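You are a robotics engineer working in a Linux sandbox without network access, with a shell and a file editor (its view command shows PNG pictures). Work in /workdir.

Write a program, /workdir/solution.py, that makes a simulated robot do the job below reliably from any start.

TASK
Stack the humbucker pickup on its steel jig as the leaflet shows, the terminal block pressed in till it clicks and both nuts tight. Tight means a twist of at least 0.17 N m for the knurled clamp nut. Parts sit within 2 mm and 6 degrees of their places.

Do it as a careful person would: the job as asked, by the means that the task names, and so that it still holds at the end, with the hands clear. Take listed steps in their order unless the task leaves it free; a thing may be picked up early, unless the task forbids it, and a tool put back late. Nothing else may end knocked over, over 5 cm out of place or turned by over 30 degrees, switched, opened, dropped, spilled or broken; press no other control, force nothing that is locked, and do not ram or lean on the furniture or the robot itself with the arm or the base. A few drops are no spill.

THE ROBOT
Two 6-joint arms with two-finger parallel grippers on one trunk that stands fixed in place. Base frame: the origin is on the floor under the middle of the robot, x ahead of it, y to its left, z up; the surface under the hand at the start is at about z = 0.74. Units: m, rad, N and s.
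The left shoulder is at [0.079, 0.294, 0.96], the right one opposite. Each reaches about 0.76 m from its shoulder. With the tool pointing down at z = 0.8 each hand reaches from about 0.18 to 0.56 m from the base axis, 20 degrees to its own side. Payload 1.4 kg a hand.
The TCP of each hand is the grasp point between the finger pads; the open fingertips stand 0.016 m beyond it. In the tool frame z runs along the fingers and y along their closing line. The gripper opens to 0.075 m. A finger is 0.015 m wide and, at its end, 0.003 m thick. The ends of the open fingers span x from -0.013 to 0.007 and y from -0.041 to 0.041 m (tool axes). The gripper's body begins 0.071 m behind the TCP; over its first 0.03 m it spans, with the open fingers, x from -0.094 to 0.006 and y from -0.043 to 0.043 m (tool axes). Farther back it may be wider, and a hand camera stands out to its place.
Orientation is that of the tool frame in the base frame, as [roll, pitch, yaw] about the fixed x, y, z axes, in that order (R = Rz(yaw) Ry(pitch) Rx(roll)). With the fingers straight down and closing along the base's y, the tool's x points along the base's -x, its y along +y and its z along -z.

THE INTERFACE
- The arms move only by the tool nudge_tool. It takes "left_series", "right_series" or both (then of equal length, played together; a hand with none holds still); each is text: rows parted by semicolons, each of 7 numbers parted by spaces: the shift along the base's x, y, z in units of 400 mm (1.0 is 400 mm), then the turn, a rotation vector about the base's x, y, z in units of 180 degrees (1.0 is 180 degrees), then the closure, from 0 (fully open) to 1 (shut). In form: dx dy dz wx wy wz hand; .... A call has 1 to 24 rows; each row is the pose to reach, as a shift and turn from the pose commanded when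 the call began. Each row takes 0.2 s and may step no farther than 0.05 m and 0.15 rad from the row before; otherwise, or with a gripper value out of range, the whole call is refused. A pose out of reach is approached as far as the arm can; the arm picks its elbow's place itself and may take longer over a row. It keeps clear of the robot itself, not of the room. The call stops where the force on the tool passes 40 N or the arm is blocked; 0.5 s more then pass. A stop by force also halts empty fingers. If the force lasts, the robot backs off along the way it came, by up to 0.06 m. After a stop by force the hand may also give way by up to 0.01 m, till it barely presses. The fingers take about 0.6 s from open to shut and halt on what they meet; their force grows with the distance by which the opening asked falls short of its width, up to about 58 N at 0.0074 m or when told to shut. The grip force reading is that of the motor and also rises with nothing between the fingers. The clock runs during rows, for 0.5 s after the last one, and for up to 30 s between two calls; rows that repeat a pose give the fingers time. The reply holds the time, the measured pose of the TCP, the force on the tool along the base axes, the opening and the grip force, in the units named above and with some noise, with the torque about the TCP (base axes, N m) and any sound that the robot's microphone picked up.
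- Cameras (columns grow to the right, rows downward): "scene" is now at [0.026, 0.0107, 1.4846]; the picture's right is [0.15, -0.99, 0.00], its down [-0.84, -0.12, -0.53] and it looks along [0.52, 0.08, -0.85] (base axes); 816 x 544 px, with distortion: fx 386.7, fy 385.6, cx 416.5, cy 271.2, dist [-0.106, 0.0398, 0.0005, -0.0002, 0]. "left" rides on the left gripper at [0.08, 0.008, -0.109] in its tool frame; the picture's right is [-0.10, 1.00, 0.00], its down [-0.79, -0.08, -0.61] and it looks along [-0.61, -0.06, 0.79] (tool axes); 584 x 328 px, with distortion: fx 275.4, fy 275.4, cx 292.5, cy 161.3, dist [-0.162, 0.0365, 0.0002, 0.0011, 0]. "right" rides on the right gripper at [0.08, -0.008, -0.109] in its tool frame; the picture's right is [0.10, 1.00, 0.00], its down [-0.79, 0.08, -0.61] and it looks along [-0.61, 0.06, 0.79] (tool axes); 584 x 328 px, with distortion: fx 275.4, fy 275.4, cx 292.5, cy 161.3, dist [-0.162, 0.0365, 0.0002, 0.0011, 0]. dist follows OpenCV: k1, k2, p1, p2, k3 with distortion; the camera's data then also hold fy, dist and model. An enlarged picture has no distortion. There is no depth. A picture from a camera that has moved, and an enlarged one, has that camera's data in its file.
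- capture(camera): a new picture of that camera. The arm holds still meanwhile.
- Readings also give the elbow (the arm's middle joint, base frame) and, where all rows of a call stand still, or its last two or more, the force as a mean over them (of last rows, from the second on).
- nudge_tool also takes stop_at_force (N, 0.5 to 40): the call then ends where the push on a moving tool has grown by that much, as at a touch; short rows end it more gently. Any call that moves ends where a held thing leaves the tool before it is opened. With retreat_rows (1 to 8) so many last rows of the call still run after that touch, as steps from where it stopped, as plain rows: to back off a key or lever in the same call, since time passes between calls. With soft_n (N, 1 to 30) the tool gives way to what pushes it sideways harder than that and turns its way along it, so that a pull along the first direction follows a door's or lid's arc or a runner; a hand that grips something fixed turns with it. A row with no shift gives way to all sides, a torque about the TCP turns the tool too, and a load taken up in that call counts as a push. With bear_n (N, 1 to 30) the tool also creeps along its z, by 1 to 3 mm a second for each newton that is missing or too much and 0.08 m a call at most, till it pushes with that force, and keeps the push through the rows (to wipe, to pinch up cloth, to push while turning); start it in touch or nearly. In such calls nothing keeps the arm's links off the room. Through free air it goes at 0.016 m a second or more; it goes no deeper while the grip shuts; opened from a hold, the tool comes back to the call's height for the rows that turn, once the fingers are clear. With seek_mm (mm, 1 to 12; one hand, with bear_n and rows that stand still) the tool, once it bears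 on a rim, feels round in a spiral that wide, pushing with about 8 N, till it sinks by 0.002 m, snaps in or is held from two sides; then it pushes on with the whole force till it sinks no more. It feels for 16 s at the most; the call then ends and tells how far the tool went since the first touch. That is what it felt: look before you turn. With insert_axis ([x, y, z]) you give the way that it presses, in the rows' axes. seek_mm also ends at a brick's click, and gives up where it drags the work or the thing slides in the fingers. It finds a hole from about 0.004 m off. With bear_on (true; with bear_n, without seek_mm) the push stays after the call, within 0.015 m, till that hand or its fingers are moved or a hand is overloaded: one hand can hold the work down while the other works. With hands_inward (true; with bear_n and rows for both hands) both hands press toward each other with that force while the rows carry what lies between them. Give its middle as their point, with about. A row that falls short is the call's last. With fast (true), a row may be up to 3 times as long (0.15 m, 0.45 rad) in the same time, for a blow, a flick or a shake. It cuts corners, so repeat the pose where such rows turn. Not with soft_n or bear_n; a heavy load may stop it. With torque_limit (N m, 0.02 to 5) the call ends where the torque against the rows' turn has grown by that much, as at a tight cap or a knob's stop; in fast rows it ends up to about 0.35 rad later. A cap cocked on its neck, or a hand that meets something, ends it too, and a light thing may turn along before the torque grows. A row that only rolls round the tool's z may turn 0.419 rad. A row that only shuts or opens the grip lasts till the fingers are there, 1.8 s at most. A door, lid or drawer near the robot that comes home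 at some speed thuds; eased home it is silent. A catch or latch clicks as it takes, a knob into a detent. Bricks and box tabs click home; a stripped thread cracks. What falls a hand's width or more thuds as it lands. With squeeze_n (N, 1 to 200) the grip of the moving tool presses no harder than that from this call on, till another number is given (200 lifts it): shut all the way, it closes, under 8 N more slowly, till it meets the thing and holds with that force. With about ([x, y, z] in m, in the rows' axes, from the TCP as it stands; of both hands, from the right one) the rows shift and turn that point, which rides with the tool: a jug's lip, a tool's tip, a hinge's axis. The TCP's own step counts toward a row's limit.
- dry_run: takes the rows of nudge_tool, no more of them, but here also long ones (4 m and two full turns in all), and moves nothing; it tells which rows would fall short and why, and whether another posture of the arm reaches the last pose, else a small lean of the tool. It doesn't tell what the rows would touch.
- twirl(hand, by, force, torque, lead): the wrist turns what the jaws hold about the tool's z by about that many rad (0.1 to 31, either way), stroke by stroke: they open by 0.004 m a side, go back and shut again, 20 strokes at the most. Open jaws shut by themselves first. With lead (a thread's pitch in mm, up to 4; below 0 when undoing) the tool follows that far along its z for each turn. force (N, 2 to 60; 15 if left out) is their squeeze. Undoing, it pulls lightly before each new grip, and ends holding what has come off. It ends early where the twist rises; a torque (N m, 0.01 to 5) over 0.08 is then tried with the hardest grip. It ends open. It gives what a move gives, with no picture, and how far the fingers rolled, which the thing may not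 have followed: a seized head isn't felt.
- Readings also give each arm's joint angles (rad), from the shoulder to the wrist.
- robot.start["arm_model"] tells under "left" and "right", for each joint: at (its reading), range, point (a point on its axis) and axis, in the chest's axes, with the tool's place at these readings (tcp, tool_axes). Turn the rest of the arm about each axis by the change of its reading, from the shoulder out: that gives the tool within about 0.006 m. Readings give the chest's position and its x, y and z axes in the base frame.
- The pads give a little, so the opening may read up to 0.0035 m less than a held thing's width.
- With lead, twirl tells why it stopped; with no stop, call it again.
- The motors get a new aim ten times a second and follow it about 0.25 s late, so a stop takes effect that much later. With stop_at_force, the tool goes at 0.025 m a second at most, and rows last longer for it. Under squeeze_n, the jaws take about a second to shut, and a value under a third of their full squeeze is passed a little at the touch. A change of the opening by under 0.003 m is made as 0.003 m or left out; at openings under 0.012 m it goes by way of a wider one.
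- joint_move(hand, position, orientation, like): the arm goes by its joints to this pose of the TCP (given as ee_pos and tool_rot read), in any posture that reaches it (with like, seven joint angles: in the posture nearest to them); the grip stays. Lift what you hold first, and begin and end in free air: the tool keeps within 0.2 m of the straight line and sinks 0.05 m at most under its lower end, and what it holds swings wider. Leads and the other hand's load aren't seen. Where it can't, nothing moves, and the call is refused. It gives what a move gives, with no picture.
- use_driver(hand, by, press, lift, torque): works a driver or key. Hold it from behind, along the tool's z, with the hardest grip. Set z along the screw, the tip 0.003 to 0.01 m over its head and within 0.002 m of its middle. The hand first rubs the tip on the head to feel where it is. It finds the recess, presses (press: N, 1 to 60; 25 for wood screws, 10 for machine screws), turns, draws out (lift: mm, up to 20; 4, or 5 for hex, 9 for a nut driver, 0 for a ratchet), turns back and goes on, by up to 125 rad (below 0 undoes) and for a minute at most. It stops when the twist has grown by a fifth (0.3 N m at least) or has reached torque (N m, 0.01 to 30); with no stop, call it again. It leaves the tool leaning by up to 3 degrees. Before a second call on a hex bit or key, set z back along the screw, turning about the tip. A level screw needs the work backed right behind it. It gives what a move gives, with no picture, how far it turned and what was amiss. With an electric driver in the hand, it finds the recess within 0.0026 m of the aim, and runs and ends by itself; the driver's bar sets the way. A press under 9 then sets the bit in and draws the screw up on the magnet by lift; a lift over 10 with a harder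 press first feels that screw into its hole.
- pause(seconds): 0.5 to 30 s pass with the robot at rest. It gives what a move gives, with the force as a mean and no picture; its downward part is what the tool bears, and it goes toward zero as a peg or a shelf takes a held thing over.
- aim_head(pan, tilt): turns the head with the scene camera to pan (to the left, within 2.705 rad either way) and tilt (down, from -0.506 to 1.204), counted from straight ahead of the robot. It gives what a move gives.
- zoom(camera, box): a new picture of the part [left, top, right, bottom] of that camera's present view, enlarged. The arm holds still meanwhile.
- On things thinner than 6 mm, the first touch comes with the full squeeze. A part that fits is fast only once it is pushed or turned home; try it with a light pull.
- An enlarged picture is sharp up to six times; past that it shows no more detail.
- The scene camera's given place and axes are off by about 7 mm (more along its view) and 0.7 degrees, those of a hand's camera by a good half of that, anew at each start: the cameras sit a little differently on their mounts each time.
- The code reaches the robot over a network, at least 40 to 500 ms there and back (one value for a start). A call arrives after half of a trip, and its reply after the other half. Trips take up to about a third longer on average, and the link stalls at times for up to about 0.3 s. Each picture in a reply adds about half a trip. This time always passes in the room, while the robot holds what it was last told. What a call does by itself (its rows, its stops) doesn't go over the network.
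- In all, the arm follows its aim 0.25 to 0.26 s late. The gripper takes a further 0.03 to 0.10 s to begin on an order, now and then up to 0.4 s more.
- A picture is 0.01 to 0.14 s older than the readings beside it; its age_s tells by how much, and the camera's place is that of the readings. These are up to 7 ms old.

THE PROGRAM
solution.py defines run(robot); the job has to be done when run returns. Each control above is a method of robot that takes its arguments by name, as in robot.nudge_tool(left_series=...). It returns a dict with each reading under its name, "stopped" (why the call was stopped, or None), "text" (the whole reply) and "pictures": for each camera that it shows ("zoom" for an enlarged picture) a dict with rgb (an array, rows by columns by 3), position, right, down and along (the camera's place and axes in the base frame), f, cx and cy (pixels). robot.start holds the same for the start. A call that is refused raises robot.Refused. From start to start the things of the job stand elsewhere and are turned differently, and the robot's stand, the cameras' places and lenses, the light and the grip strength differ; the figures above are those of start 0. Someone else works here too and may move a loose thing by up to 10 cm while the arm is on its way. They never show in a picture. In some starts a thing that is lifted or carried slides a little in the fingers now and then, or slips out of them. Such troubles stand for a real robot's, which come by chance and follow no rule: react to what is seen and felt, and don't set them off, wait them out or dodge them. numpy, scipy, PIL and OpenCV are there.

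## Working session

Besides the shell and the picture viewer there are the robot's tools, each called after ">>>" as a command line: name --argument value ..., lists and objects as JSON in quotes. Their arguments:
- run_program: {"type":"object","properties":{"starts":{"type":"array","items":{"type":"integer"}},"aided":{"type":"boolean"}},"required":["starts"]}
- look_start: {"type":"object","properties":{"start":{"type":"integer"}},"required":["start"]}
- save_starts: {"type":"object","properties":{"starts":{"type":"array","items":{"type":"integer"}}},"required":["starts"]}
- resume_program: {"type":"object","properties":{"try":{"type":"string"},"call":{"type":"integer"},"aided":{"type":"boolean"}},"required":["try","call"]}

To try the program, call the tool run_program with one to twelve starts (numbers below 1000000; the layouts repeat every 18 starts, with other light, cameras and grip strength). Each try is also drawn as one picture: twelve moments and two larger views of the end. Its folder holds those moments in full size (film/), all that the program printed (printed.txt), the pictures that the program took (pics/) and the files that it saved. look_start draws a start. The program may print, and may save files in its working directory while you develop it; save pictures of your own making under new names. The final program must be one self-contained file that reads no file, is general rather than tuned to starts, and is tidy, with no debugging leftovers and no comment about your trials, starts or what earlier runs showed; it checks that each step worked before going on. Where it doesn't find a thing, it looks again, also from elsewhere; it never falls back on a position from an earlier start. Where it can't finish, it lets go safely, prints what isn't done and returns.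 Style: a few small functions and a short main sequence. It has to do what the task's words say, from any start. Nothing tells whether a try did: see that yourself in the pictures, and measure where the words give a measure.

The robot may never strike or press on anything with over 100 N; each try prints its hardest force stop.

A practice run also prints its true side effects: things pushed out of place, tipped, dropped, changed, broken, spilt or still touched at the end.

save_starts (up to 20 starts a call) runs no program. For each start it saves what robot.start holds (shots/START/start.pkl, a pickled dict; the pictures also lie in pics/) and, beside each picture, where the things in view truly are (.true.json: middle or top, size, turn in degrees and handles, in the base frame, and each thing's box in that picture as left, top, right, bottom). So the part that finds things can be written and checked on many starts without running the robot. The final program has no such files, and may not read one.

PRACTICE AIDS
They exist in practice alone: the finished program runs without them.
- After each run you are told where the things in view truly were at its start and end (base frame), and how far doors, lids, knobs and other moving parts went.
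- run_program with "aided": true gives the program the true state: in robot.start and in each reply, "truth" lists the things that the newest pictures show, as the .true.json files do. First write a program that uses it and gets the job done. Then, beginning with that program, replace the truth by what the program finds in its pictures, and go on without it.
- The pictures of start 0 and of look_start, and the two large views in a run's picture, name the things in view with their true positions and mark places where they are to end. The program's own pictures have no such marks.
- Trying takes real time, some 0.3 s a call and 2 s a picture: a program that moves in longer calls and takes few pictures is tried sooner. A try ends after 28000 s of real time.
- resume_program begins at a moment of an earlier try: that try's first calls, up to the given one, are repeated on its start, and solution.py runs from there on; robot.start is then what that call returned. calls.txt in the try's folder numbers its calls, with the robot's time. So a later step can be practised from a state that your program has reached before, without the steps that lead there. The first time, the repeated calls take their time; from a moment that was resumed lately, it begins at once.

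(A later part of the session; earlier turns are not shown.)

>>> run_program --starts '[39,26,28,48,31,33,34,35]'

```text
start 39: the program ran to its end; ended at 859 s after 298 calls; force stops 0; side effects: none; picture: runs/025_start39/film.png
truly, at the start (base frame, m): potting jig middle [0.475, 0.05, 0.776], turned -90.0 degrees; pickup base plate middle [0.426, 0.27, 0.768], turned -90.0 degrees; pickup coil middle [0.622, 0.304, 0.759], turned -74.0 degrees; pole piece middle [0.381, -0.097, 0.745], turned 90.0 degrees; pole piece middle [0.382, -0.134, 0.745], turned 90.0 degrees; pole piece middle [0.382, -0.21, 0.745], turned -91.0 degrees; pole piece middle [0.502, -0.172, 0.762], turned -13.0 degrees; pickup coil middle [0.529, 0.271, 0.759], turned 91.0 degrees; pole piece middle [0.388, -0.034, 0.751], turned -46.0 degrees; pole piece middle [0.467, -0.145, 0.763], turned 39.0 degrees; pole piece middle [0.569, -0.263, 0.762], turned -109.0 degrees; pole piece middle [0.463, -0.077, 0.762], turned -72.0 degrees; pickup cover middle [0.555, -0.16, 0.761], turned -93.0 degrees; clamp sleeve middle [0.626, -0.01, 0.761], turned -32.0 degrees; clamp sleeve middle [0.635, 0.158, 0.761], turned -119.0 degrees; knurled clamp nut middle [0.555, 0.01, 0.757], turned 34.0 degrees
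truly, at the end (base frame, m): potting jig middle [0.475, 0.05, 0.776], turned -90.0 degrees; pickup base plate middle [0.465, 0.05, 0.773], turned -90.0 degrees; pickup coil middle [0.622, 0.304, 0.759], turned -74.0 degrees; pole piece middle [0.381, -0.097, 0.745], turned 90.0 degrees; pole piece middle [0.382, -0.134, 0.745], turned 90.0 degrees; pole piece middle [0.382, -0.21, 0.745], turned -91.0 degrees; pole piece middle [0.502, -0.172, 0.762], turned -13.0 degrees; pickup coil middle [0.529, 0.271, 0.759], turned 91.0 degrees; pole piece middle [0.388, -0.034, 0.751], turned -46.0 degrees; pole piece middle [0.468, -0.145, 0.763], turned 39.0 degrees; pole piece middle [0.569, -0.263, 0.762], turned -109.0 degrees; pole piece middle [0.463, -0.077, 0.762], turned -72.0 degrees; pickup cover middle [0.555, -0.16, 0.761], turned -93.0 degrees; clamp sleeve middle [0.626, -0.01, 0.761], turned -32.0 degrees; clamp sleeve middle [0.635, 0.158, 0.761], turned -119.0 degrees; knurled clamp nut middle [0.555, 0.01, 0.757], turned 34.0 degrees
t is not in the grip as it should be t237
95 stack 0.87 t254
95 survey co0.94 cob0.80 coc0.48 bl0.74 nu0.89 nu0.83 sl0.73 sl0.69 pob0.80 pos0.79 pob0.67 pob0.62 pob0.56 pos0.55 pos0.35 pos0.32 t254
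104  examine block 0.74 [631.9 76.5 756.0] up [-0.1 1.0 0.0]: 0.83 [631.7 77.0 756.9] up [-0.1 1.0 0.0]
111 TROUBLE 2: it is not in the grip as it should be t320
123 stack 0.86 t336
123 survey co0.95 cob0.81 coc0.48 bl0.75 nu0.90 nu0.83 sl0.73 sl0.68 pob0.79 pos0.79 pob0.66 pob0.65 pob0.58 pos0.52 pos0.36 pos0.32 t336
132  examine block 0.75 [633.4 77.2 756.0] up [-0.1 1.0 0.0]: 0.81 [633.0 77.7 757.0] up [-0.1 1.0 -0.0]
141 TROUBLE 2: it is not in the grip as it should be t405
153 stack 0.86 t421
153 survey co0.94 cob0.81 coc0.47 bl0.76 nu0.90 nu0.83 sl0.71 sl0.69 pob0.79 pos0.75 pob0.66 pob0.64 pob0.60 pos0.52 pos0.34 pos0.32 t421
162  examine block 0.76 [633.6 77.5 756.0] up [-0.1 1.0 0.0]: 0.80 [633.1 77.8 757.0] up [-0.1 1.0 -0.0]
173 TROUBLE 2: it is not in the grip as it should be t496
185 stack 0.85 t513
185 survey co0.95 cob0.81 coc0.47 bl0.77 nu0.90 nu0.83 sl0.73 sl0.70 pob0.79 pos0.75 pob0.66 pob0.64 pob0.57 pos0.52 pos0.35 pos0.33 t513
194  examine block 0.77 [636.3 78.1 756.0] up [-0.1 1.0 -0.0]: 0.86 [635.8 78.5 756.9] up [-0.1 1.0 -0.0]
201 TROUBLE 2: it is not in the grip as it should be t578
213 stack 0.85 t595
213 survey co0.94 cob0.81 coc0.48 bl0.71 nu0.90 nu0.83 sl0.72 sl0.69 pob0.81 pos0.75 pob0.69 pob0.62 pob0.56 pos0.54 pos0.36 pos0.29 t595
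222  examine block 0.71 [636.9 80.8 756.0] up [-0.3 1.0 -0.0]: 0.85 [636.2 81.4 757.0] up [-0.3 1.0 -0.0]
235 TROUBLE 2: it is not in the grip as it should be t674
247 stack 0.85 t690
247 survey co0.95 cob0.80 coc0.48 bl0.68 nu0.90 nu0.82 sl0.71 sl0.69 pob0.78 pos0.73 pob0.66 pob0.62 pob0.62 pos0.53 pos0.35 pos0.32 t690
256  examine block 0.68 [636.4 80.2 756.0] up [-0.3 1.0 0.0]: 0.80 [635.9 80.7 756.9] up [-0.3 1.0 0.0]
263 TROUBLE 2: it is not in the grip as it should be t756
275 stack 0.86 t772
275 survey co0.95 cob0.81 coc0.46 bl0.69 nu0.89 nu0.83 sl0.71 sl0.68 pob0.78 pos0.73 pob0.66 pob0.64 pob0.60 pos0.53 pos0.35 pos0.32 t772
284  examine block 0.69 [637.8 81.5 756.0] up [-0.3 1.0 -0.0]: 0.75 [637.1 82.0 757.1] up [-0.3 1.0 -0.0]
293 TROUBLE 2: it is not in the grip as it should be t842
Not done, as it is not in the grip as it should be: block, cream coil, black coil, brass pole, brass pole, brass pole, brass pole, steel pole, steel pole, steel pole, steel pole, cover, sleeve, sleeve, nut, nut.

start 26: the program did not end by itself; ended at 399 s after 170 calls; force stops 0; side effects: none; picture: runs/025_start26/film.png
truly, at the start (base frame, m): potting jig middle [0.412, 0.072, 0.774], turned 167.0 degrees; pickup base plate middle [0.426, 0.27, 0.768], turned -90.0 degrees; pickup coil middle [0.608, 0.3, 0.759], turned -165.0 degrees; pole piece middle [0.487, 0.162, 0.762], turned 165.0 degrees; pole piece middle [0.381, -0.199, 0.745], turned -91.0 degrees; pole piece middle [0.42, -0.1, 0.762], turned 49.0 degrees; pole piece middle [0.502, -0.113, 0.762], turned 92.0 degrees; pickup coil middle [0.596, 0.38, 0.756], turned 165.0 degrees; pole piece middle [0.497, -0.018, 0.762], turned 32.0 degrees; pole piece middle [0.411,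 -0.073, 0.762], turned -94.0 degrees; pole piece middle [0.568, -0.269, 0.762], turned 179.0 degrees; pole piece middle [0.631, -0.178, 0.762], turned 69.0 degrees; pickup cover middle [0.555, -0.16, 0.761], turned -93.0 degrees; clamp sleeve middle [0.585, -0.036, 0.761], turned -136.0 degrees; clamp sleeve middle [0.55, 0.18, 0.761], turned -22.0 degrees; knurled clamp nut middle [0.569, 0.051, 0.757], turned 31.0 degrees
truly, at the end (base frame, m): potting jig middle [0.412, 0.072, 0.774], turned 167.0 degrees; pickup base plate middle [0.409, 0.062, 0.771], turned -13.0 degrees; pickup coil middle [0.608, 0.3, 0.759], turned -165.0 degrees; pole piece middle [0.487, 0.162, 0.762], turned 165.0 degrees; pole piece middle [0.381, -0.199, 0.745], turned -91.0 degrees; pole piece middle [0.42, -0.1, 0.762], turned 49.0 degrees; pole piece middle [0.502, -0.113, 0.762], turned 92.0 degrees; pickup coil middle [0.596, 0.38, 0.756], turned 165.0 degrees; pole piece middle [0.497, -0.018, 0.762], turned 32.0 degrees; pole piece middle [0.411, -0.073, 0.762], turned -94.0 degrees; pole piece middle [0.568, -0.269, 0.762], turned 179.0 degrees; pole piece middle [0.631, -0.178, 0.762], turned 69.0 degrees; pickup cover middle [0.555, -0.16, 0.761], turned -93.0 degrees; clamp sleeve middle [0.585, -0.036, 0.761], turned -136.0 degrees; clamp sleeve middle [0.55, 0.18, 0.761], turned -22.0 degrees; knurled clamp nut middle [0.569, 0.051, 0.757], turned 31.0 degrees
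13 survey pl0.73 co0.96 coc0.47 cob0.43 bl0.81 nu0.92 nu0.88 sl0.78 sl0.77 pob0.82 pos0.81 pos0.78 pos0.77 pob0.70 pob0.62 pos0.57 pob0.44 t16
154 TROUBLE 2: it doesn't go in t367

start 28: the program ran to its end; ended at 1802 s after 786 calls; force stops 0; side effects: bp plate is still touched; bp terminal is still touched; picture: runs/025_start28/film.png
truly, at the start (base frame, m): potting jig middle [0.417, 0.048, 0.776], turned 116.0 degrees; pickup base plate middle [0.426, 0.27, 0.768], turned -90.0 degrees; pickup coil middle [0.611, 0.335, 0.759], turned 41.0 degrees; pole piece middle [0.462, -0.257, 0.762], turned 38.0 degrees; pole piece middle [0.387, -0.12, 0.751], turned -126.0 degrees; pole piece middle [0.63, -0.188, 0.762], turned -9.0 degrees; pole piece middle [0.488, -0.125, 0.762], turned -178.0 degrees; pickup coil middle [0.511, 0.34, 0.759], turned -70.0 degrees; pole piece middle [0.396, -0.153, 0.762], turned 42.0 degrees; pole piece middle [0.61, -0.242, 0.762], turned -175.0 degrees; pole piece middle [0.489, -0.295, 0.745], turned -2.0 degrees; pole piece middle [0.491, -0.081, 0.762], turned -166.0 degrees; pickup cover middle [0.555, -0.16, 0.761], turned -93.0 degrees; clamp sleeve middle [0.547, 0.116, 0.761], turned 119.0 degrees; clamp sleeve middle [0.616, 0.139, 0.761], turned 8.0 degrees; knurled clamp nut middle [0.613, 0.094, 0.757], turned -99.0 degrees
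truly, at the end (base frame, m): potting jig middle [0.397, 0.042, 0.776], turned 121.0 degrees; pickup base plate middle [0.389, 0.036, 0.772], turned -59.0 degrees; pickup coil middle [0.611, 0.334, 0.759], turned 41.0 degrees; pole piece middle [0.463, -0.258, 0.762], turned 38.0 degrees; pole piece middle [0.387, -0.12, 0.751], turned -126.0 degrees; pole piece middle [0.631, -0.189, 0.762], turned -9.0 degrees; pole piece middle [0.489, -0.126, 0.762], turned -178.0 degrees; pickup coil middle [0.511, 0.339, 0.759], turned -70.0 degrees; pole piece middle [0.397, -0.154, 0.762], turned 42.0 degrees; pole piece middle [0.611, -0.243, 0.762], turned -175.0 degrees; pole piece middle [0.491, -0.082, 0.762], turned -166.0 degrees; pickup cover middle [0.556, -0.161, 0.761], turned -93.0 degrees; clamp sleeve middle [0.547, 0.115, 0.761], turned 119.0 degrees; clamp sleeve middle [0.616, 0.138, 0.761], turned 8.0 degrees; knurled clamp nut middle [0.613, 0.093, 0.757], turned -99.0 degrees; knurled clamp nut middle [0.634, -0.031, 0.757], turned -168.0 degrees
.31 t915
414  examine block 0.66 [299.1 158.4 745.0] up [-0.0 1.0 0.0]: 0.88 [299.3 158.7 746.4] up [-0.0 1.0 0.0]
493 TROUBLE 2: it doesn't go in t1121
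508 stack 0.79 t1148
508 survey co0.95 cob0.70 coc0.54 bl0.64 nu0.93 nu0.92 sl0.75 sl0.69 pob0.84 pos0.76 pob0.72 pob0.59 pos0.54 pob0.45 pos0.45 pos0.32 t1148
516  examine block 0.64 [299.2 157.6 745.0] up [-0.0 1.0 0.0]: 0.90 [299.3 157.8 746.5] up [-0.0 1.0 0.0]
603 TROUBLE 2: it doesn't go in t1368
618 stack 0.77 t1396
618 survey co0.94 cob0.69 coc0.54 bl0.62 nu0.92 nu0.92 sl0.75 sl0.72 pob0.82 pos0.74 pob0.68 pob0.59 pos0.57 pob0.47 pos0.44 pos0.29 t1396
626  examine block 0.62 [299.5 157.4 745.0] up [0.0 1.0 0.0]: 0.91 [299.4 158.1 747.5] up [0.0 1.0 0.0]
734 TROUBLE 2: it doesn't go in t1669
751 stack 0.75 t1705
751 survey co0.94 cob0.68 coc0.54 bl0.55 nu0.93 nu0.91 sl0.77 sl0.72 pob0.82 pos0.77 pob0.74 pob0.59 pos0.55 pob0.47 pos0.43 pos0.28 t1705
759  examine block 0.55 [338.2 -113.7 745.0] up [-0.7 0.7 0.0]: 0.89 [338.0 -113.4 745.6] up [-0.7 0.7 0.0]
781   ! ["right hand out of reach, approached as far as the arm can: row 4 (row 4: the arm would meet the robot's body; short by 0.004 m and 0.017 rad)"] 
781 TROUBLE 2: the arm doesn't reach there t1797
782   ! ["right hand out of reach, approached as far as the arm can: row 1 (row 1: the arm would meet the robot's body; short by 0.007 m and 0.0 rad)"] 
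782 TROUBLE 2: the arm doesn't reach there t1798
783   ! ["right hand out of reach, approached as far as the arm can: row 1 (row 1: the arm would meet the robot's body; short by 0.007 m and 0.0 rad)"] 
783 TROUBLE 2: the arm doesn't reach there t1799
Not done, as the arm doesn't reach there: block, cream coil, black coil, brass pole, brass pole, brass pole, brass pole, steel pole, steel pole, steel pole, steel pole, cover, sleeve, sleeve, nut, nut.
784   ! ["right hand out of reach, approached as far as the arm can: row 1 (row 1: the arm would meet the robot's body; short by 0.006 m and 0.0 rad)"] 
784 TROUBLE 2: the arm doesn't reach there t1800
785   ! ["right hand out of reach, approached as far as the arm can: row 1 (row 1: the arm would meet the robot's body; short by 0.006 m and 0.0 rad)"] 
785 TROUBLE 2: the arm doesn't reach there t1801
786   ! ["right hand out of reach, approached as far as the arm can: row 1 (row 1: the arm would meet the robot's body; short by 0.005 m and 0.0 rad)"] 
786 TROUBLE 2: the arm doesn't reach there t1802
The hands are not clear, as the arm doesn't reach there.

start 48: the program ran to its end; ended at 2349 s after 1031 calls; force stops 0; side effects: none; picture: runs/025_start48/film.png
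truly, at the start (base frame, m): potting jig middle [0.402, 0.234, 0.774], turned -45.0 degrees; pickup base plate middle [0.426, 0.47, 0.768], turned -90.0 degrees; pickup coil middle [0.607, 0.597, 0.752], turned 173.0 degrees; pole piece middle [0.615, 0.016, 0.762], turned -128.0 degrees; pole piece middle [0.388, -0.029, 0.751], turned 24.0 degrees; pole piece middle [0.502, 0.074, 0.762], turned 57.0 degrees; pole piece middle [0.49, 0.008, 0.762], turned 40.0 degrees; pickup coil middle [0.546, 0.483, 0.759], turned -130.0 degrees; pole piece middle [0.409, -0.076, 0.751], turned -122.0 degrees; pole piece middle [0.483, -0.069, 0.762], turned -71.0 degrees; pole piece middle [0.508, -0.079, 0.751], turned 165.0 degrees; pole piece middle [0.388, 0.009, 0.751], turned 92.0 degrees; pickup cover middle [0.555, 0.04, 0.761], turned -93.0 degrees; clamp sleeve middle [0.612, 0.056, 0.761], turned -158.0 degrees; knurled clamp nut middle [0.63, 0.253, 0.757], turned 146.0 degrees; knurled clamp nut middle [0.556, 0.266, 0.757], turned 175.0 degrees
truly, at the end (base frame, m): potting jig middle [0.393, 0.234, 0.774], turned -46.0 degrees; pickup base plate middle [0.386, 0.228, 0.77], turned -46.0 degrees; pickup coil middle [0.384, 0.224, 0.773], turned 134.0 degrees; pole piece middle [0.363, 0.245, 0.774], turned 19.0 degrees; pole piece middle [0.389, 0.217, 0.777], turned 3.0 degrees; pickup coil middle [0.402, 0.243, 0.775], turned 134.0 degrees; pole piece middle [0.395, 0.249, 0.778], turned 173.0 degrees; pole piece middle [0.408, 0.236, 0.779], turned -126.0 degrees; pole piece middle [0.421, 0.222, 0.78], turned 136.0 degrees; pole piece middle [0.381, 0.263, 0.776], turned 81.0 degrees; pickup cover middle [0.393, 0.233, 0.776], turned -46.0 degrees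; clamp sleeve middle [0.438, 0.188, 0.784], turned -175.0 degrees; knurled clamp nut middle [0.345, 0.282, 0.79], turned 14.0 degrees; knurled clamp nut middle [0.498, 0.121, 0.763], turned -24.0 degrees; terminal block middle [0.363, 0.205, 0.773], turned 135.0 degrees; synth lead plug middle [0.417, -0.258, 0.747], turned -90.0 degrees
.4 2.2][0.2 -0.1 0.0]
721   ! stopped in row 15 (left hand): the torque grew by the amount asked; the commanded pose is now the measured one 
721  stroke 8 of 25 h 1.06 True w 24.0 23.6 at 14 pad [-4.5 -1.8 10.0] M [0.06, 0.1, -0.08] F [1.0, 0.1, 0.0]
732  twist -10/23.6 12/23.6 19/23.6 15/23.6 21/23.6 10/23.6 -6/22.8 4/22.0 18/22.0 20/22.0 37/22.0
740   ! stopped in row 2 (left hand): the torque grew by the amount asked; the commanded pose is now the measured one 
740  stroke 9 of 25 h 0.93 True w 23.2 23.2 at 0 pad [0.6 0.5 10.8] M [-0.04, -0.07, 0.04] F [-0.7, 0.3, 0.1]
752  twist 10/23.2 26/23.2 28/23.6 25/24.0 13/23.6 -6/23.2 -9/22.4 23/22.0 33/22.4 34/22.4 30/22.8 40/23.2
762  examine nut 0.39 [326.7 250.2 763.9] up [-0.0 0.0 1.0]: 0.73 [324.6 248.6 760.8] up [-0.0 -0.0 1.0]
771 TROUBLE 17: it is not in the grip as it should be t1874
772   ! stopped in row 1 (left hand): the held thing left the tool; the commanded pose is now the measured one 
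772 TROUBLE 17: stopped in row 1 (left hand): the held thing left the tool; the commanded pose is now the measured one t1875
784 stack 0.75 t1892
784 survey nu0.59 t1892
792  examine nut 0.59 [319.1 251.3 759.7] up [-0.1 0.0 1.0]: 0.83 [319.8 251.6 757.9] up [-0.1 -0.0 1.0]
820  placed 0.18 tint 0.08 off [0.1 0.4 -0.8][0.1 0.2 0.0]
823  placed 0.32 tint 0.23 off [-1.3 0.7 -2.7][-0.1 0.0 -0.0]
827  placed 0.21 tint 0.05 off [0.4 -0.8 0.3][0.1 0.1 0.0]
827 TROUBLE 17: it is not to be seen in its place t1982
836 stack 0.73 t1993
836 survey nu0.84 t1993
844  examine nut 0.84 [362.3 147.4 745.9] up [-0.0 -0.0 1.0]: 0.83 [362.0 146.5 746.6] up [-0.0 -0.0 1.0]
867  placed 0.21 tint 0.06 off [-0.6 0.3 -1.5][-0.2 -0.0 -0.0]
870  placed 0.29 tint 0.24 off [-1.1 0.5 -2.6][0.0 -0.1 0.0]
874  placed 0.24 tint 0.05 off [0.5 -0.3 0.9][0.2 0.1 0.0]
874 TROUBLE 17: it is not to be seen in its place t2080
883 stack 0.72 t2091
883 survey  t2091
893 survey  t2108
905 survey  t2132
905 TROUBLE 17: it is not to be seen t2132
914 stack 0.71 t2143
914 survey  t2143
924 survey  t2160
936 survey  t2183
936 TROUBLE 17: it is not to be seen t2183
945 stack 0.74 t2195
945 survey  t2195
955 survey  t2212
967 survey  t2235
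967 TROUBLE 17: it is not to be seen t2235
976 stack 0.69 t2246
976 survey  t2246
986 survey  t2263
998 survey  t2286
998 TROUBLE 17: it is not to be seen t2286
1007 stack 0.70 t2298
1007 survey  t2298
1017 survey  t2314
1029 survey  t2337
1029 TROUBLE 17: it is not to be seen t2337
Not done, as it is not to be seen: nut.

start 31: the program ran to its end; ended at 1973 s after 785 calls; force stops 0; side effects: none; picture: runs/025_start31/film.png
truly, at the start (base frame, m): potting jig middle [0.498, 0.168, 0.776], turned 80.0 degrees; pickup base plate middle [0.426, 0.37, 0.768], turned -90.0 degrees; pickup coil middle [0.614, 0.441, 0.759], turned -66.0 degrees; pole piece middle [0.41, 0.061, 0.762], turned 163.0 degrees; pole piece middle [0.389, 0.086, 0.751], turned -42.0 degrees; pole piece middle [0.482, 0.035, 0.762], turned 96.0 degrees; pole piece middle [0.409, 0.16, 0.762], turned 84.0 degrees; pickup coil middle [0.495, 0.424, 0.759], turned -96.0 degrees; pole piece middle [0.389, 0.115, 0.751], turned 177.0 degrees; pole piece middle [0.407, 0.199, 0.762], turned -30.0 degrees; pole piece middle [0.381, 0.004, 0.745], turned 90.0 degrees; pole piece middle [0.471, -0.184, 0.745], turned -180.0 degrees; pickup cover middle [0.555, -0.06, 0.761], turned -93.0 degrees; clamp sleeve middle [0.622, 0.147, 0.761], turned 47.0 degrees; clamp sleeve middle [0.53, 0.044, 0.761], turned 102.0 degrees; knurled clamp nut middle [0.637, 0.367, 0.757], turned -86.0 degrees
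truly, at the end (base frame, m): potting jig middle [0.498, 0.168, 0.776], turned 80.0 degrees; pickup base plate middle [0.488, 0.171, 0.773], turned -100.0 degrees; pickup coil middle [0.484, 0.171, 0.776], turned -100.0 degrees; pole piece middle [0.485, 0.18, 0.779], turned -170.0 degrees; pole piece middle [0.482, 0.162, 0.779], turned 166.0 degrees; pole piece middle [0.479, 0.143, 0.779], turned 116.0 degrees; pole piece middle [0.488, 0.199, 0.779], turned -67.0 degrees; pickup coil middle [0.509, 0.167, 0.776], turned 80.0 degrees; pole piece middle [0.511, 0.176, 0.779], turned 18.0 degrees; pole piece middle [0.514, 0.194, 0.779], turned 169.0 degrees; pole piece middle [0.504, 0.138, 0.78], turned -169.0 degrees; pole piece middle [0.508, 0.157, 0.779], turned -139.0 degrees; pickup cover middle [0.497, 0.167, 0.778], turned -100.0 degrees; clamp sleeve middle [0.486, 0.104, 0.781], turned -25.0 degrees; knurled clamp nut middle [0.509, 0.233, 0.797], turned -169.0 degrees; knurled clamp nut middle [0.486, 0.103, 0.797], turned -85.0 degrees
13 survey pl0.69 co0.94 cob0.80 coc0.48 bl0.73 nu0.90 nu0.87 sl0.79 sl0.76 pob0.72 pob0.69 pob0.67 pob0.64 pos0.62 pos0.56 pos0.53 pos0.37 t17
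106   ! ['heard: snap'] snap
113 3 coil cream at [629.2 434.8 759.0] left cost 18 tilt -25 skew 20 rest [357.1 201.5 740.0] t306
131 3 coil cream at [357.0 201.2 748.0] left cost 3 tilt 5 skew 0 rest False t356
219  placed 0.86 tint 0.95 off [0.0 0.0 1.9][-0.4 -0.0 0.0]
348  placed 0.92 tint 0.96 off [-0.0 0.0 2.2][0.7 0.9 -0.0]
356  examine pole 0.37 [390.7 1.2 745.4] up [1.0 -0.1 0.1]: 0.78 [390.9 0.8 745.8] up [1.0 -0.0 0.0]
394 13 cover  at [564.6 -65.4 760.8] right cost 15 tilt 35 skew 0 rest [355.3 36.5 740.0] t1000
412 13 cover  at [354.5 36.3 749.8] left cost 5 tilt 5 skew 0 rest False t1052
600   ! stopped in row 16 (left hand): the torque grew by the amount asked; the commanded pose is now the measured one 
600  stroke 12 of 25 h 0.41 True w 23.0 22.1 at 15 pad [-2.0 -3.0 11.3] M [0.05, 0.04, -0.02] F [0.9, 0.6, 1.4]
610  twist 8/22.1 14/22.1 9/22.1 17/22.4 32/22.4 19/22.4 18/22.4 23/22.4 21/22.7 29/23.0
617   ! stopped in row 2 (left hand): the torque grew by the amount asked; the commanded pose is now the measured one 
617  stroke 13 of 25 h 0.37 True w 23.7 23.7 at 0 pad [0.4 -0.9 11.4] M [-0.09, -0.06, -0.09] F [-1.1, 1.8, 0.0]
634  twist -3/23.7 16/23.7 3/23.4 -6/22.4 23/22.1 26/22.4 23/22.7 29/23.0 30/23.4 26/23.7 13/23.7 5/23.4 -7/22.4 19/22.1 35/22.4 33/22.7 34/23.0
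750   ! stopped in row 14 (left hand): the torque grew by the amount asked; the commanded pose is now the measured one 
750  stroke 12 of 25 h 1.25 True w 23.7 23.7 at 13 pad [-2.0 -2.1 11.9] M [0.13, 0.06, -0.07] F [0.2, 0.0, 0.1]
762  twist 8/23.7 7/23.7 8/23.7 17/23.7 20/23.7 12/23.4 -1/22.7 14/22.1 24/22.1 31/22.1 36/22.4 43/22.4
770   ! stopped in row 2 (left hand): the torque grew by the amount asked; the commanded pose is now the measured one 
770  stroke 13 of 25 h 1.14 True w 23.4 23.7 at 0 pad [0.6 1.1 10.5] M [0.07, 0.04, -0.05] F [-1.0, 0.8, 0.1]
778  twist -3/23.7 27/23.7 17/23.7 6/23.4 -4/22.4 20/22.1 44/22.4 36/23.0
Done: the pickup is stacked, the terminal block has clicked and both nuts are tight.

start 33: the program ran to its end; ended at 2172 s after 901 calls; force stops 0; side effects: none; picture: runs/025_start33/film.png
truly, at the start (base frame, m): potting jig middle [0.475, 0.1, 0.776], turned -90.0 degrees; pickup base plate middle [0.426, 0.32, 0.768], turned -90.0 degrees; pickup coil middle [0.668, 0.382, 0.752], turned 92.0 degrees; pole piece middle [0.401, 0.045, 0.762], turned 41.0 degrees; pole piece middle [0.621, -0.127, 0.762], turned -92.0 degrees; pole piece middle [0.382, -0.104, 0.745], turned 91.0 degrees; pole piece middle [0.504, -0.155, 0.762], turned 17.0 degrees; pickup coil middle [0.504, 0.278, 0.759], turned -85.0 degrees; pole piece middle [0.371, -0.129, 0.745], turned 91.0 degrees; pole piece middle [0.501, -0.063, 0.762], turned -112.0 degrees; pole piece middle [0.489, -0.183, 0.762], turned 9.0 degrees; pole piece middle [0.498, -0.227, 0.751], turned 142.0 degrees; pickup cover middle [0.555, -0.11, 0.761], turned -93.0 degrees; clamp sleeve middle [0.592, 0.077, 0.761], turned 1.0 degrees; clamp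 sleeve middle [0.558, 0.1, 0.761], turned 155.0 degrees; knurled clamp nut middle [0.634, 0.112, 0.757], turned 10.0 degrees
truly, at the end (base frame, m): potting jig middle [0.475, 0.1, 0.776], turned -90.0 degrees; pickup base plate middle [0.466, 0.1, 0.773], turned -90.0 degrees; pickup coil middle [0.462, 0.1, 0.776], turned -90.0 degrees; pole piece middle [0.462, 0.128, 0.779], turned 54.0 degrees; pole piece middle [0.462, 0.09, 0.779], turned -70.0 degrees; pole piece middle [0.462, 0.071, 0.779], turned -64.0 degrees; pole piece middle [0.462, 0.109, 0.779], turned 46.0 degrees; pickup coil middle [0.488, 0.1, 0.776], turned -91.0 degrees; pole piece middle [0.488, 0.09, 0.779], turned 149.0 degrees; pole piece middle [0.488, 0.128, 0.779], turned -86.0 degrees; pole piece middle [0.488, 0.071, 0.779], turned 39.0 degrees; pickup cover middle [0.474, 0.099, 0.778], turned -90.0 degrees; clamp sleeve middle [0.475, 0.035, 0.781], turned -58.0 degrees; clamp sleeve middle [0.474, 0.167, 0.781], turned 83.0 degrees; knurled clamp nut middle [0.475, 0.034, 0.797], turned -54.0 degrees; knurled clamp nut middle [0.475, 0.166, 0.797], turned 46.0 degrees
0 0.0]: 0.88 [582.2 312.7 757.6] up [-0.1 -1.0 0.0]
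144 TROUBLE 2: it is not in the grip as it should be t372
155 stack 0.85 t384
155 survey co0.95 cob0.70 coc0.63 bl0.75 nu0.93 nu0.86 sl0.82 sl0.77 pob0.81 pob0.81 pos0.67 pos0.63 pob0.59 pob0.55 pos0.46 pos0.45 t384
163  examine block 0.75 [583.3 312.3 756.0] up [-0.1 -1.0 0.0]: 0.86 [582.2 312.3 757.5] up [-0.1 -1.0 0.0]
201   ! ['heard: snap'] snap
208 3 coil cream at [659.4 380.1 752.0] left cost 38 tilt 40 skew -50 rest [299.4 267.8 748.0] t521
232 stack 0.78 t569
232 survey co0.94 cob0.71 coc0.61 nu0.91 nu0.87 sl0.77 sl0.75 pob0.81 pob0.81 pos0.70 pob0.61 pos0.60 pob0.58 pos0.50 pos0.45 t569
232 3 coil cream at [298.7 267.8 748.0] left cost 4 tilt 5 skew 0 rest False t569
422 TROUBLE 10: it is not where it was t1032
433 stack 0.61 t1045
433 survey co0.94 nu0.91 nu0.87 sl0.77 sl0.76 pos0.61 pos0.49 pos0.47 t1045
514  examine pole 0.47 [479.0 -183.9 762.5] up [-0.0 -0.0 1.0]: 0.79 [478.8 -183.8 763.1] up [-0.0 -0.0 1.0]
533 13 cover  at [545.3 -111.2 760.8] right cost 10 tilt 35 skew 0 rest False t1291
580  placed 0.95 tint 1.00 off [-0.2 2.2 1.6][-0.5 -0.1 0.0]
718   ! stopped in row 16 (left hand): the torque grew by the amount asked; the commanded pose is now the measured one 
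718  stroke 12 of 25 h 0.44 True w 23.7 23.7 at 14 pad [-0.3 -1.0 9.0] M [0.05, -0.09, -0.07] F [-0.4, -1.2, 0.0]
729  twist -6/23.7 11/23.7 19/23.7 22/23.7 21/23.7 3/22.9 10/22.2 24/21.8 25/21.8 27/22.2 35/22.2
737   ! stopped in row 2 (left hand): the torque grew by the amount asked; the commanded pose is now the measured one 
737  stroke 13 of 25 h 0.09 True w 23.3 23.3 at 0 pad [-0.9 -1.5 10.7] M [0.04, 0.0, 0.07] F [-1.6, 0.8, -0.4]
746  twist 11/23.3 33/23.7 28/23.7 21/23.7 9/23.3 2/22.2 35/22.2 40/22.2 54/22.6
866   ! stopped in row 15 (left hand): the torque grew by the amount asked; the commanded pose is now the measured one 
866  stroke 12 of 25 h 0.41 True w 23.7 23.7 at 14 pad [-1.0 -0.4 9.6] M [0.09, -0.04, -0.06] F [0.7, -0.2, -0.4]
877  twist -6/23.7 12/23.7 18/23.7 23/23.7 31/23.7 33/23.7 27/23.7 20/23.7 -4/22.6 24/21.8 47/22.2
886   ! stopped in row 2 (left hand): the torque grew by the amount asked; the commanded pose is now the measured one 
886  stroke 13 of 25 h -0.03 True w 23.3 23.3 at 0 pad [-0.6 -0.2 11.2] M [0.02, 0.0, -0.04] F [-3.4, 2.5, 0.8]
894  twist 6/23.3 35/23.7 30/23.7 15/23.3 -3/22.6 23/21.8 47/22.2 53/22.6
Done: the pickup is stacked, the terminal block has clicked and both nuts are tight.

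start 34: the program ran to its end; ended at 1269 s after 451 calls; force stops 0; side effects: none; picture: runs/025_start34/film.png
truly, at the start (base frame, m): potting jig middle [0.475, 0.25, 0.776], turned -90.0 degrees; pickup base plate middle [0.426, 0.47, 0.768], turned -90.0 degrees; pole piece middle [0.402, 0.28, 0.762], turned 103.0 degrees; pole piece middle [0.39, 0.331, 0.751], turned 56.0 degrees; pole piece middle [0.425, 0.141, 0.762], turned 20.0 degrees; pole piece middle [0.388, 0.103, 0.751], turned 158.0 degrees; pickup coil middle [0.525, 0.49, 0.759], turned -93.0 degrees; pole piece middle [0.491, 0.103, 0.762], turned -17.0 degrees; pole piece middle [0.388, -0.028, 0.751], turned -148.0 degrees; pole piece middle [0.499, 0.002, 0.762], turned -14.0 degrees; pole piece middle [0.504, 0.046, 0.762], turned -173.0 degrees; pickup cover middle [0.555, 0.04, 0.761], turned -93.0 degrees; clamp sleeve middle [0.634, 0.228, 0.761], turned 82.0 degrees; clamp sleeve middle [0.628, 0.082, 0.761], turned 63.0 degrees; knurled clamp nut middle [0.625, 0.281, 0.757], turned 74.0 degrees; terminal block middle [0.561, 0.245, 0.756], turned -129.0 degrees
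truly, at the end (base frame, m): potting jig middle [0.475, 0.25, 0.776], turned -90.0 degrees; pickup base plate middle [0.465, 0.249, 0.773], turned -90.0 degrees; pickup coil middle [0.65, 0.522, 0.758], turned 32.0 degrees; pole piece middle [0.402, 0.28, 0.762], turned 103.0 degrees; pole piece middle [0.39, 0.331, 0.751], turned 56.0 degrees; pole piece middle [0.425, 0.141, 0.762], turned 20.0 degrees; pole piece middle [0.388, 0.103, 0.751], turned 158.0 degrees; pickup coil middle [0.525, 0.49, 0.759], turned -93.0 degrees; pole piece middle [0.491, 0.103, 0.762], turned -17.0 degrees; pole piece middle [0.388, -0.028, 0.751], turned -148.0 degrees; pole piece middle [0.499, 0.002, 0.762], turned -14.0 degrees; pole piece middle [0.504, 0.046, 0.762], turned -173.0 degrees; pickup cover middle [0.555, 0.04, 0.761], turned -93.0 degrees; clamp sleeve middle [0.634, 0.228, 0.761], turned 82.0 degrees; clamp sleeve middle [0.628, 0.082, 0.761], turned 63.0 degrees; knurled clamp nut middle [0.625, 0.281, 0.757], turned 74.0 degrees
: it can't be put there in this grip t553
221 stack 0.73 t585
221 survey co0.96 cob0.71 coc0.44 bl0.69 nu0.91 nu0.86 sl0.65 sl0.53 pob0.70 pos0.69 pos0.69 pob0.56 pob0.54 pos0.50 pob0.47 pos0.42 t585
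229  examine block 0.69 [309.1 197.0 745.0] up [-0.0 1.0 0.0]: 0.91 [309.6 197.1 745.2] up [-0.0 1.0 0.0]
239 TROUBLE 2: it can't be put there in this grip t650
256 stack 0.72 t690
256 survey co0.96 cob0.70 coc0.44 bl0.63 nu0.91 nu0.86 sl0.63 sl0.53 pob0.71 pos0.67 pos0.67 pob0.55 pob0.55 pos0.50 pos0.48 pob0.45 t690
264  examine block 0.63 [310.6 197.7 745.0] up [-0.7 -0.7 0.0]: 0.88 [311.3 197.9 745.1] up [-0.7 -0.7 0.0]
273 TROUBLE 2: it can't be put there in this grip t754
289 stack 0.74 t783
289 survey co0.95 cob0.70 coc0.44 bl0.67 nu0.90 nu0.86 sl0.63 sl0.53 pob0.71 pos0.69 pos0.68 pob0.55 pob0.54 pos0.51 pos0.48 pob0.46 t783
297  examine block 0.67 [308.2 194.7 745.0] up [-0.0 -1.0 -0.0]: 0.90 [308.7 195.0 745.5] up [0.0 -1.0 -0.0]
306 TROUBLE 2: it can't be put there in this grip t845
322 stack 0.73 t877
322 survey co0.95 cob0.71 coc0.44 bl0.68 nu0.91 nu0.86 sl0.64 sl0.54 pob0.69 pos0.68 pos0.67 pob0.54 pob0.53 pos0.50 pos0.48 pob0.48 t877
330  examine block 0.68 [308.6 195.4 745.0] up [-0.0 1.0 0.0]: 0.90 [309.0 195.5 745.4] up [0.0 1.0 0.0]
340 TROUBLE 2: it can't be put there in this grip t943
357 stack 0.73 t983
357 survey co0.96 cob0.71 coc0.44 bl0.65 nu0.90 nu0.86 sl0.64 sl0.53 pob0.69 pos0.68 pos0.67 pob0.54 pob0.52 pos0.51 pos0.48 pob0.48 t983
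365  examine block 0.65 [307.7 195.9 745.0] up [-0.7 -0.7 0.0]: 0.87 [308.4 196.1 745.0] up [-0.7 -0.7 0.0]
374 TROUBLE 2: it can't be put there in this grip t1043
390 stack 0.72 t1072
390 survey co0.95 cob0.71 coc0.44 bl0.68 nu0.90 nu0.86 sl0.62 sl0.54 pob0.69 pos0.68 pos0.67 pob0.56 pob0.55 pos0.49 pos0.48 pob0.46 t1072
398  examine block 0.68 [308.3 195.1 745.0] up [-0.0 -1.0 -0.0]: 0.91 [308.9 195.4 745.4] up [-0.0 -1.0 -0.0]
407 TROUBLE 2: it can't be put there in this grip t1132
423 stack 0.73 t1165
423 survey co0.96 cob0.71 coc0.44 bl0.67 nu0.90 nu0.87 sl0.64 sl0.53 pos0.69 pob0.69 pos0.68 pob0.55 pob0.54 pos0.50 pos0.49 pob0.47 t1165
431  examine block 0.67 [307.7 195.6 745.0] up [-0.0 1.0 0.0]: 0.90 [308.2 195.6 745.1] up [0.0 1.0 0.0]
441 TROUBLE 2: it can't be put there in this grip t1230
Not done, as it can't be put there in this grip: block, cream coil, black coil, brass pole, brass pole, brass pole, brass pole, steel pole, steel pole, steel pole, steel pole, cover, sleeve, sleeve, nut, nut.

start 35: the program ran to its end; ended at 2609 s after 1168 calls; force stops 0; side effects: none; picture: runs/025_start35/film.png
truly, at the start (base frame, m): potting jig middle [0.436, 0.063, 0.776], turned -34.0 degrees; pickup base plate middle [0.426, 0.27, 0.768], turned -90.0 degrees; pickup coil middle [0.572, 0.311, 0.759], turned 85.0 degrees; pole piece middle [0.495, -0.208, 0.762], turned -170.0 degrees; pole piece middle [0.386, -0.08, 0.751], turned 39.0 degrees; pole piece middle [0.631, -0.202, 0.762], turned -128.0 degrees; pole piece middle [0.453, -0.053, 0.762], turned -140.0 degrees; pickup coil middle [0.525, 0.29, 0.759], turned -93.0 degrees; pole piece middle [0.48, -0.054, 0.762], turned 47.0 degrees; pole piece middle [0.488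, -0.141, 0.762], turned -172.0 degrees; pole piece middle [0.562, -0.268, 0.762], turned -113.0 degrees; pole piece middle [0.413, -0.068, 0.762], turned 97.0 degrees; pickup cover middle [0.555, -0.16, 0.761], turned -93.0 degrees; clamp sleeve middle [0.632, 0.138, 0.761], turned -31.0 degrees; clamp sleeve middle [0.602, -0.038, 0.761], turned -43.0 degrees; knurled clamp nut middle [0.575, 0.116, 0.757], turned -56.0 degrees
truly, at the end (base frame, m): potting jig middle [0.429, 0.061, 0.775], turned -31.0 degrees; pickup base plate middle [0.424, 0.052, 0.772], turned -31.0 degrees; pickup coil middle [0.422, 0.049, 0.775], turned -31.0 degrees; pole piece middle [0.43, 0.044, 0.778], turned -143.0 degrees; pole piece middle [0.398, 0.064, 0.778], turned 38.0 degrees; pole piece middle [0.446, 0.034, 0.779], turned -117.0 degrees; pole piece middle [0.414, 0.053, 0.778], turned -157.0 degrees; pickup coil middle [0.435, 0.071, 0.775], turned -31.0 degrees; pole piece middle [0.443, 0.066, 0.779], turned 36.0 degrees; pole piece middle [0.427, 0.076, 0.778], turned -163.0 degrees; pole piece middle [0.459, 0.056, 0.779], turned -92.0 degrees; pole piece middle [0.411, 0.085, 0.778], turned 98.0 degrees; pickup cover middle [0.43, 0.06, 0.777], turned 149.0 degrees; clamp sleeve middle [0.485, 0.027, 0.781], turned -63.0 degrees; knurled clamp nut middle [0.372, 0.094, 0.794], turned 167.0 degrees; knurled clamp nut middle [0.475, 0.032, 0.797], turned -1.0 degrees
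16] F [-1.0, 2.0, 0.3]
845   ! stopped in row 3 (left hand): the held thing left the tool; the commanded pose is now the measured one 
845  twist -13/23.8 4/23.8 -6/23.0 10/22.0 29/22.3 33/22.3 30/23.0 30/23.0 5/0.0
854   ! stopped in row 2 (left hand): the torque grew by the amount asked; the commanded pose is now the measured one 
854  stroke 17 of 25 h -0.50 True w 23.4 23.0 at 0 pad [0.3 2.6 10.2] M [-0.14, -0.18, 0.19] F [-3.8, 2.9, 2.0]
857   ! stopped in row 4 (left hand): the held thing left the tool; the commanded pose is now the measured one 
857  twist 16/23.0 30/23.0 2/0.0
864   ! stopped in row 2 (left hand): the torque grew by the amount asked; the commanded pose is now the measured one 
864  stroke 18 of 25 h -0.46 True w 22.7 22.3 at 0 pad [0.0 2.7 11.6] M [-0.21, -0.2, 0.04] F [-1.9, 2.3, 3.9]
867   ! stopped in row 3 (left hand): the held thing left the tool; the commanded pose is now the measured one 
867  twist 12/22.3 26/22.3 0/0.0
874   ! stopped in row 2 (left hand): the torque grew by the amount asked; the commanded pose is now the measured one 
874  stroke 19 of 25 h -0.36 True w 23.0 22.7 at 0 pad [-1.9 -1.4 9.8] M [0.02, -0.07, 0.18] F [-1.2, 0.1, 6.0]
878  twist 24/22.7 39/23.0 36/23.4 33/23.8
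927  placed 0.16 tint 0.59 off [-1.2 -0.8 -1.4][-0.1 -0.3 -0.0]
930  placed 0.11 tint 0.40 off [-0.6 -0.8 -2.0][-0.1 -0.2 -0.0]
934  placed 0.10 tint 0.27 off [-0.8 -0.4 4.5][0.2 0.1 -0.0]
934 TROUBLE 17: it is not to be seen in its place t2217
943 stack 0.66 t2230
943 survey  t2230
952 survey  t2244
963 survey  t2266
963 TROUBLE 17: it is not to be seen t2266
972 stack 0.65 t2278
972 survey  t2278
981 survey  t2292
992 survey  t2313
992 TROUBLE 17: it is not to be seen t2313
1001 stack 0.67 t2326
1001 survey  t2326
1010 survey  t2339
1021 survey  t2360
1021 TROUBLE 17: it is not to be seen t2360
1030 stack 0.67 t2373
1030 survey  t2373
1039 survey  t2386
1050 survey  t2408
1050 TROUBLE 17: it is not to be seen t2408
1059 stack 0.69 t2420
1059 survey  t2420
1068 survey  t2433
1079 survey  t2455
1079 TROUBLE 17: it is not to be seen t2455
1088 stack 0.68 t2467
1088 survey  t2467
1097 survey  t2481
1108 survey  t2502
1108 TROUBLE 17: it is not to be seen t2502
1117 stack 0.71 t2514
1117 survey  t2514
1126 survey  t2528
1137 survey  t2549
1137 TROUBLE 17: it is not to be seen t2549
1146 stack 0.70 t2561
1146 survey  t2561
1155 survey  t2575
1166 survey  t2596
1166 TROUBLE 17: it is not to be seen t2596
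Not done, as it is not to be seen: nut.
```

```bash
cd /workdir
tail -c 600 runs/025_start26/printed.txt; tail -3 runs/025_start26/calls.txt | cut -c1-300; awk '$1>=55 && $1<=141' runs/025_start39/said.txt | grep -v "survey\|checkpoint\|stack" | cut -c1-170; cd dev; export OMP_NUM_THREADS=1; python show.py 025_start39 60-83 105-111
```

```text
13 survey pl0.73 co0.96 coc0.47 cob0.43 bl0.81 nu0.92 nu0.88 sl0.78 sl0.77 pob0.82 pos0.81 pos0.78 pos0.77 pob0.70 pob0.62 pos0.57 pob0.44 t16
154 TROUBLE 2: it doesn't go in t367
168 398.9 s zoom
169 399.1 s zoom
170 399.3 s zoom
57  pick 0.71 0.91 tint 0.49  part [-0.0 0.0 0.0][-0.0 -0.0 -0.0] err [-1.9 6.4 1.5][-1.7 -0.9 -1.1] miss [-3.5 2.4 14.3][-0.5 -0.4 -1.7]
59  touched 0.6
61  pick 0.00 0.61 tint 0.68  part [-0.6 0.2 0.0][0.0 -0.0 -1.8] err [-2.1 7.4 1.4][-1.7 -0.9 -1.1] miss [0.3 -0.7 0.3][-0.4 0.1 1.9]
62  closed 21.9 of 18 force 53.8 moved [0.2 -2.5 1.4][-0.4 -0.2 1.8]
62 TROUBLE 2: it is not in the grip as it should be
74 2 block  at [633.6 77.7 756.0] left cost 44 tilt 50 skew 20 rest [343.2 102.5 745.0]
78  pick 0.77 0.89 tint 0.51  part [-0.0 0.0 0.0][-0.0 -0.0 0.0] err [-2.7 6.9 2.9][-1.2 -0.3 -1.0] miss [0.2 2.0 16.9][0.3 0.5 -2.0]
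80  touched 4.5
82  pick 0.00 0.53 tint 0.67  part [-1.4 1.4 0.0][0.0 -0.0 -3.6] err [-3.8 11.5 3.3][-1.2 -0.3 -1.0] miss [-4.1 0.3 0.5][-0.4 0.8 3.3]
83  closed 20.7 of 18 force 54.4 moved [-3.1 0.8 0.9][-0.4 0.5 3.2]
83 TROUBLE 2: it is not in the grip as it should be
104  examine block 0.74 [631.9 76.5 756.0] up [-0.1 1.0 0.0]: 0.83 [631.7 77.0 756.9] up [-0.1 1.0 0.0]
104 2 block  at [631.7 77.0 756.9] left cost 45 tilt 45 skew 20 rest [343.3 102.4 745.0]
106  pick 0.75 0.94 tint 0.42  part [0.0 0.0 0.0][-0.0 -0.0 0.2] err [-2.6 5.6 2.9][-1.4 -0.3 -1.1] miss [0.4 0.2 16.7][0.3 0.6 -1.7]
108  touched -1.0
110  pick 0.00 0.69 tint 0.67  part [-0.2 0.1 0.0][-0.0 0.0 -0.8] err [-2.7 4.3 1.7][-1.4 -0.3 -1.1] miss [-0.9 0.3 0.3][0.1 0.4 1.0]
111  closed 20.7 of 18 force 54.3 moved [-0.6 -1.3 1.1][0.0 0.3 0.9]
111 TROUBLE 2: it is not in the grip as it should be
132  examine block 0.75 [633.4 77.2 756.0] up [-0.1 1.0 0.0]: 0.81 [633.0 77.7 757.0] up [-0.1 1.0 -0.0]
132 2 block  at [633.0 77.7 757.0] left cost 45 tilt 41 skew 35 rest [343.3 102.5 745.0]
134  pick 0.70 0.90 tint 0.54  part [-0.1 0.1 0.0][0.3 -0.3 0.2] err [-2.5 6.8 2.8][-1.5 -1.1 -1.1] miss [0.6 0.4 18.2][-1.1 0.5 -2.1]
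136  touched -1.0
138  pick 0.00 0.80 tint 0.66  part [-0.3 0.1 0.2][-1.1 0.2 -0.9] err [-1.6 5.9 1.5][-1.5 -1.1 -1.1] miss [1.2 -2.3 0.4][0.8 -0.1 1.1]
140  pick 0.00 0.78 tint 0.65  part [-0.4 0.6 0.3][-0.2 -0.0 0.2] err [-2.9 4.9 1.7][-1.5 -1.1 -1.1] miss [0.1 -1.9 0.2][0.2 -0.1 -0.2]
141  closed 21.9 of 18 force 53.9 moved [0.2 -1.8 0.0][0.1 -0.2 -0.3]
141 TROUBLE 2: it is not in the grip as it should be
5
```

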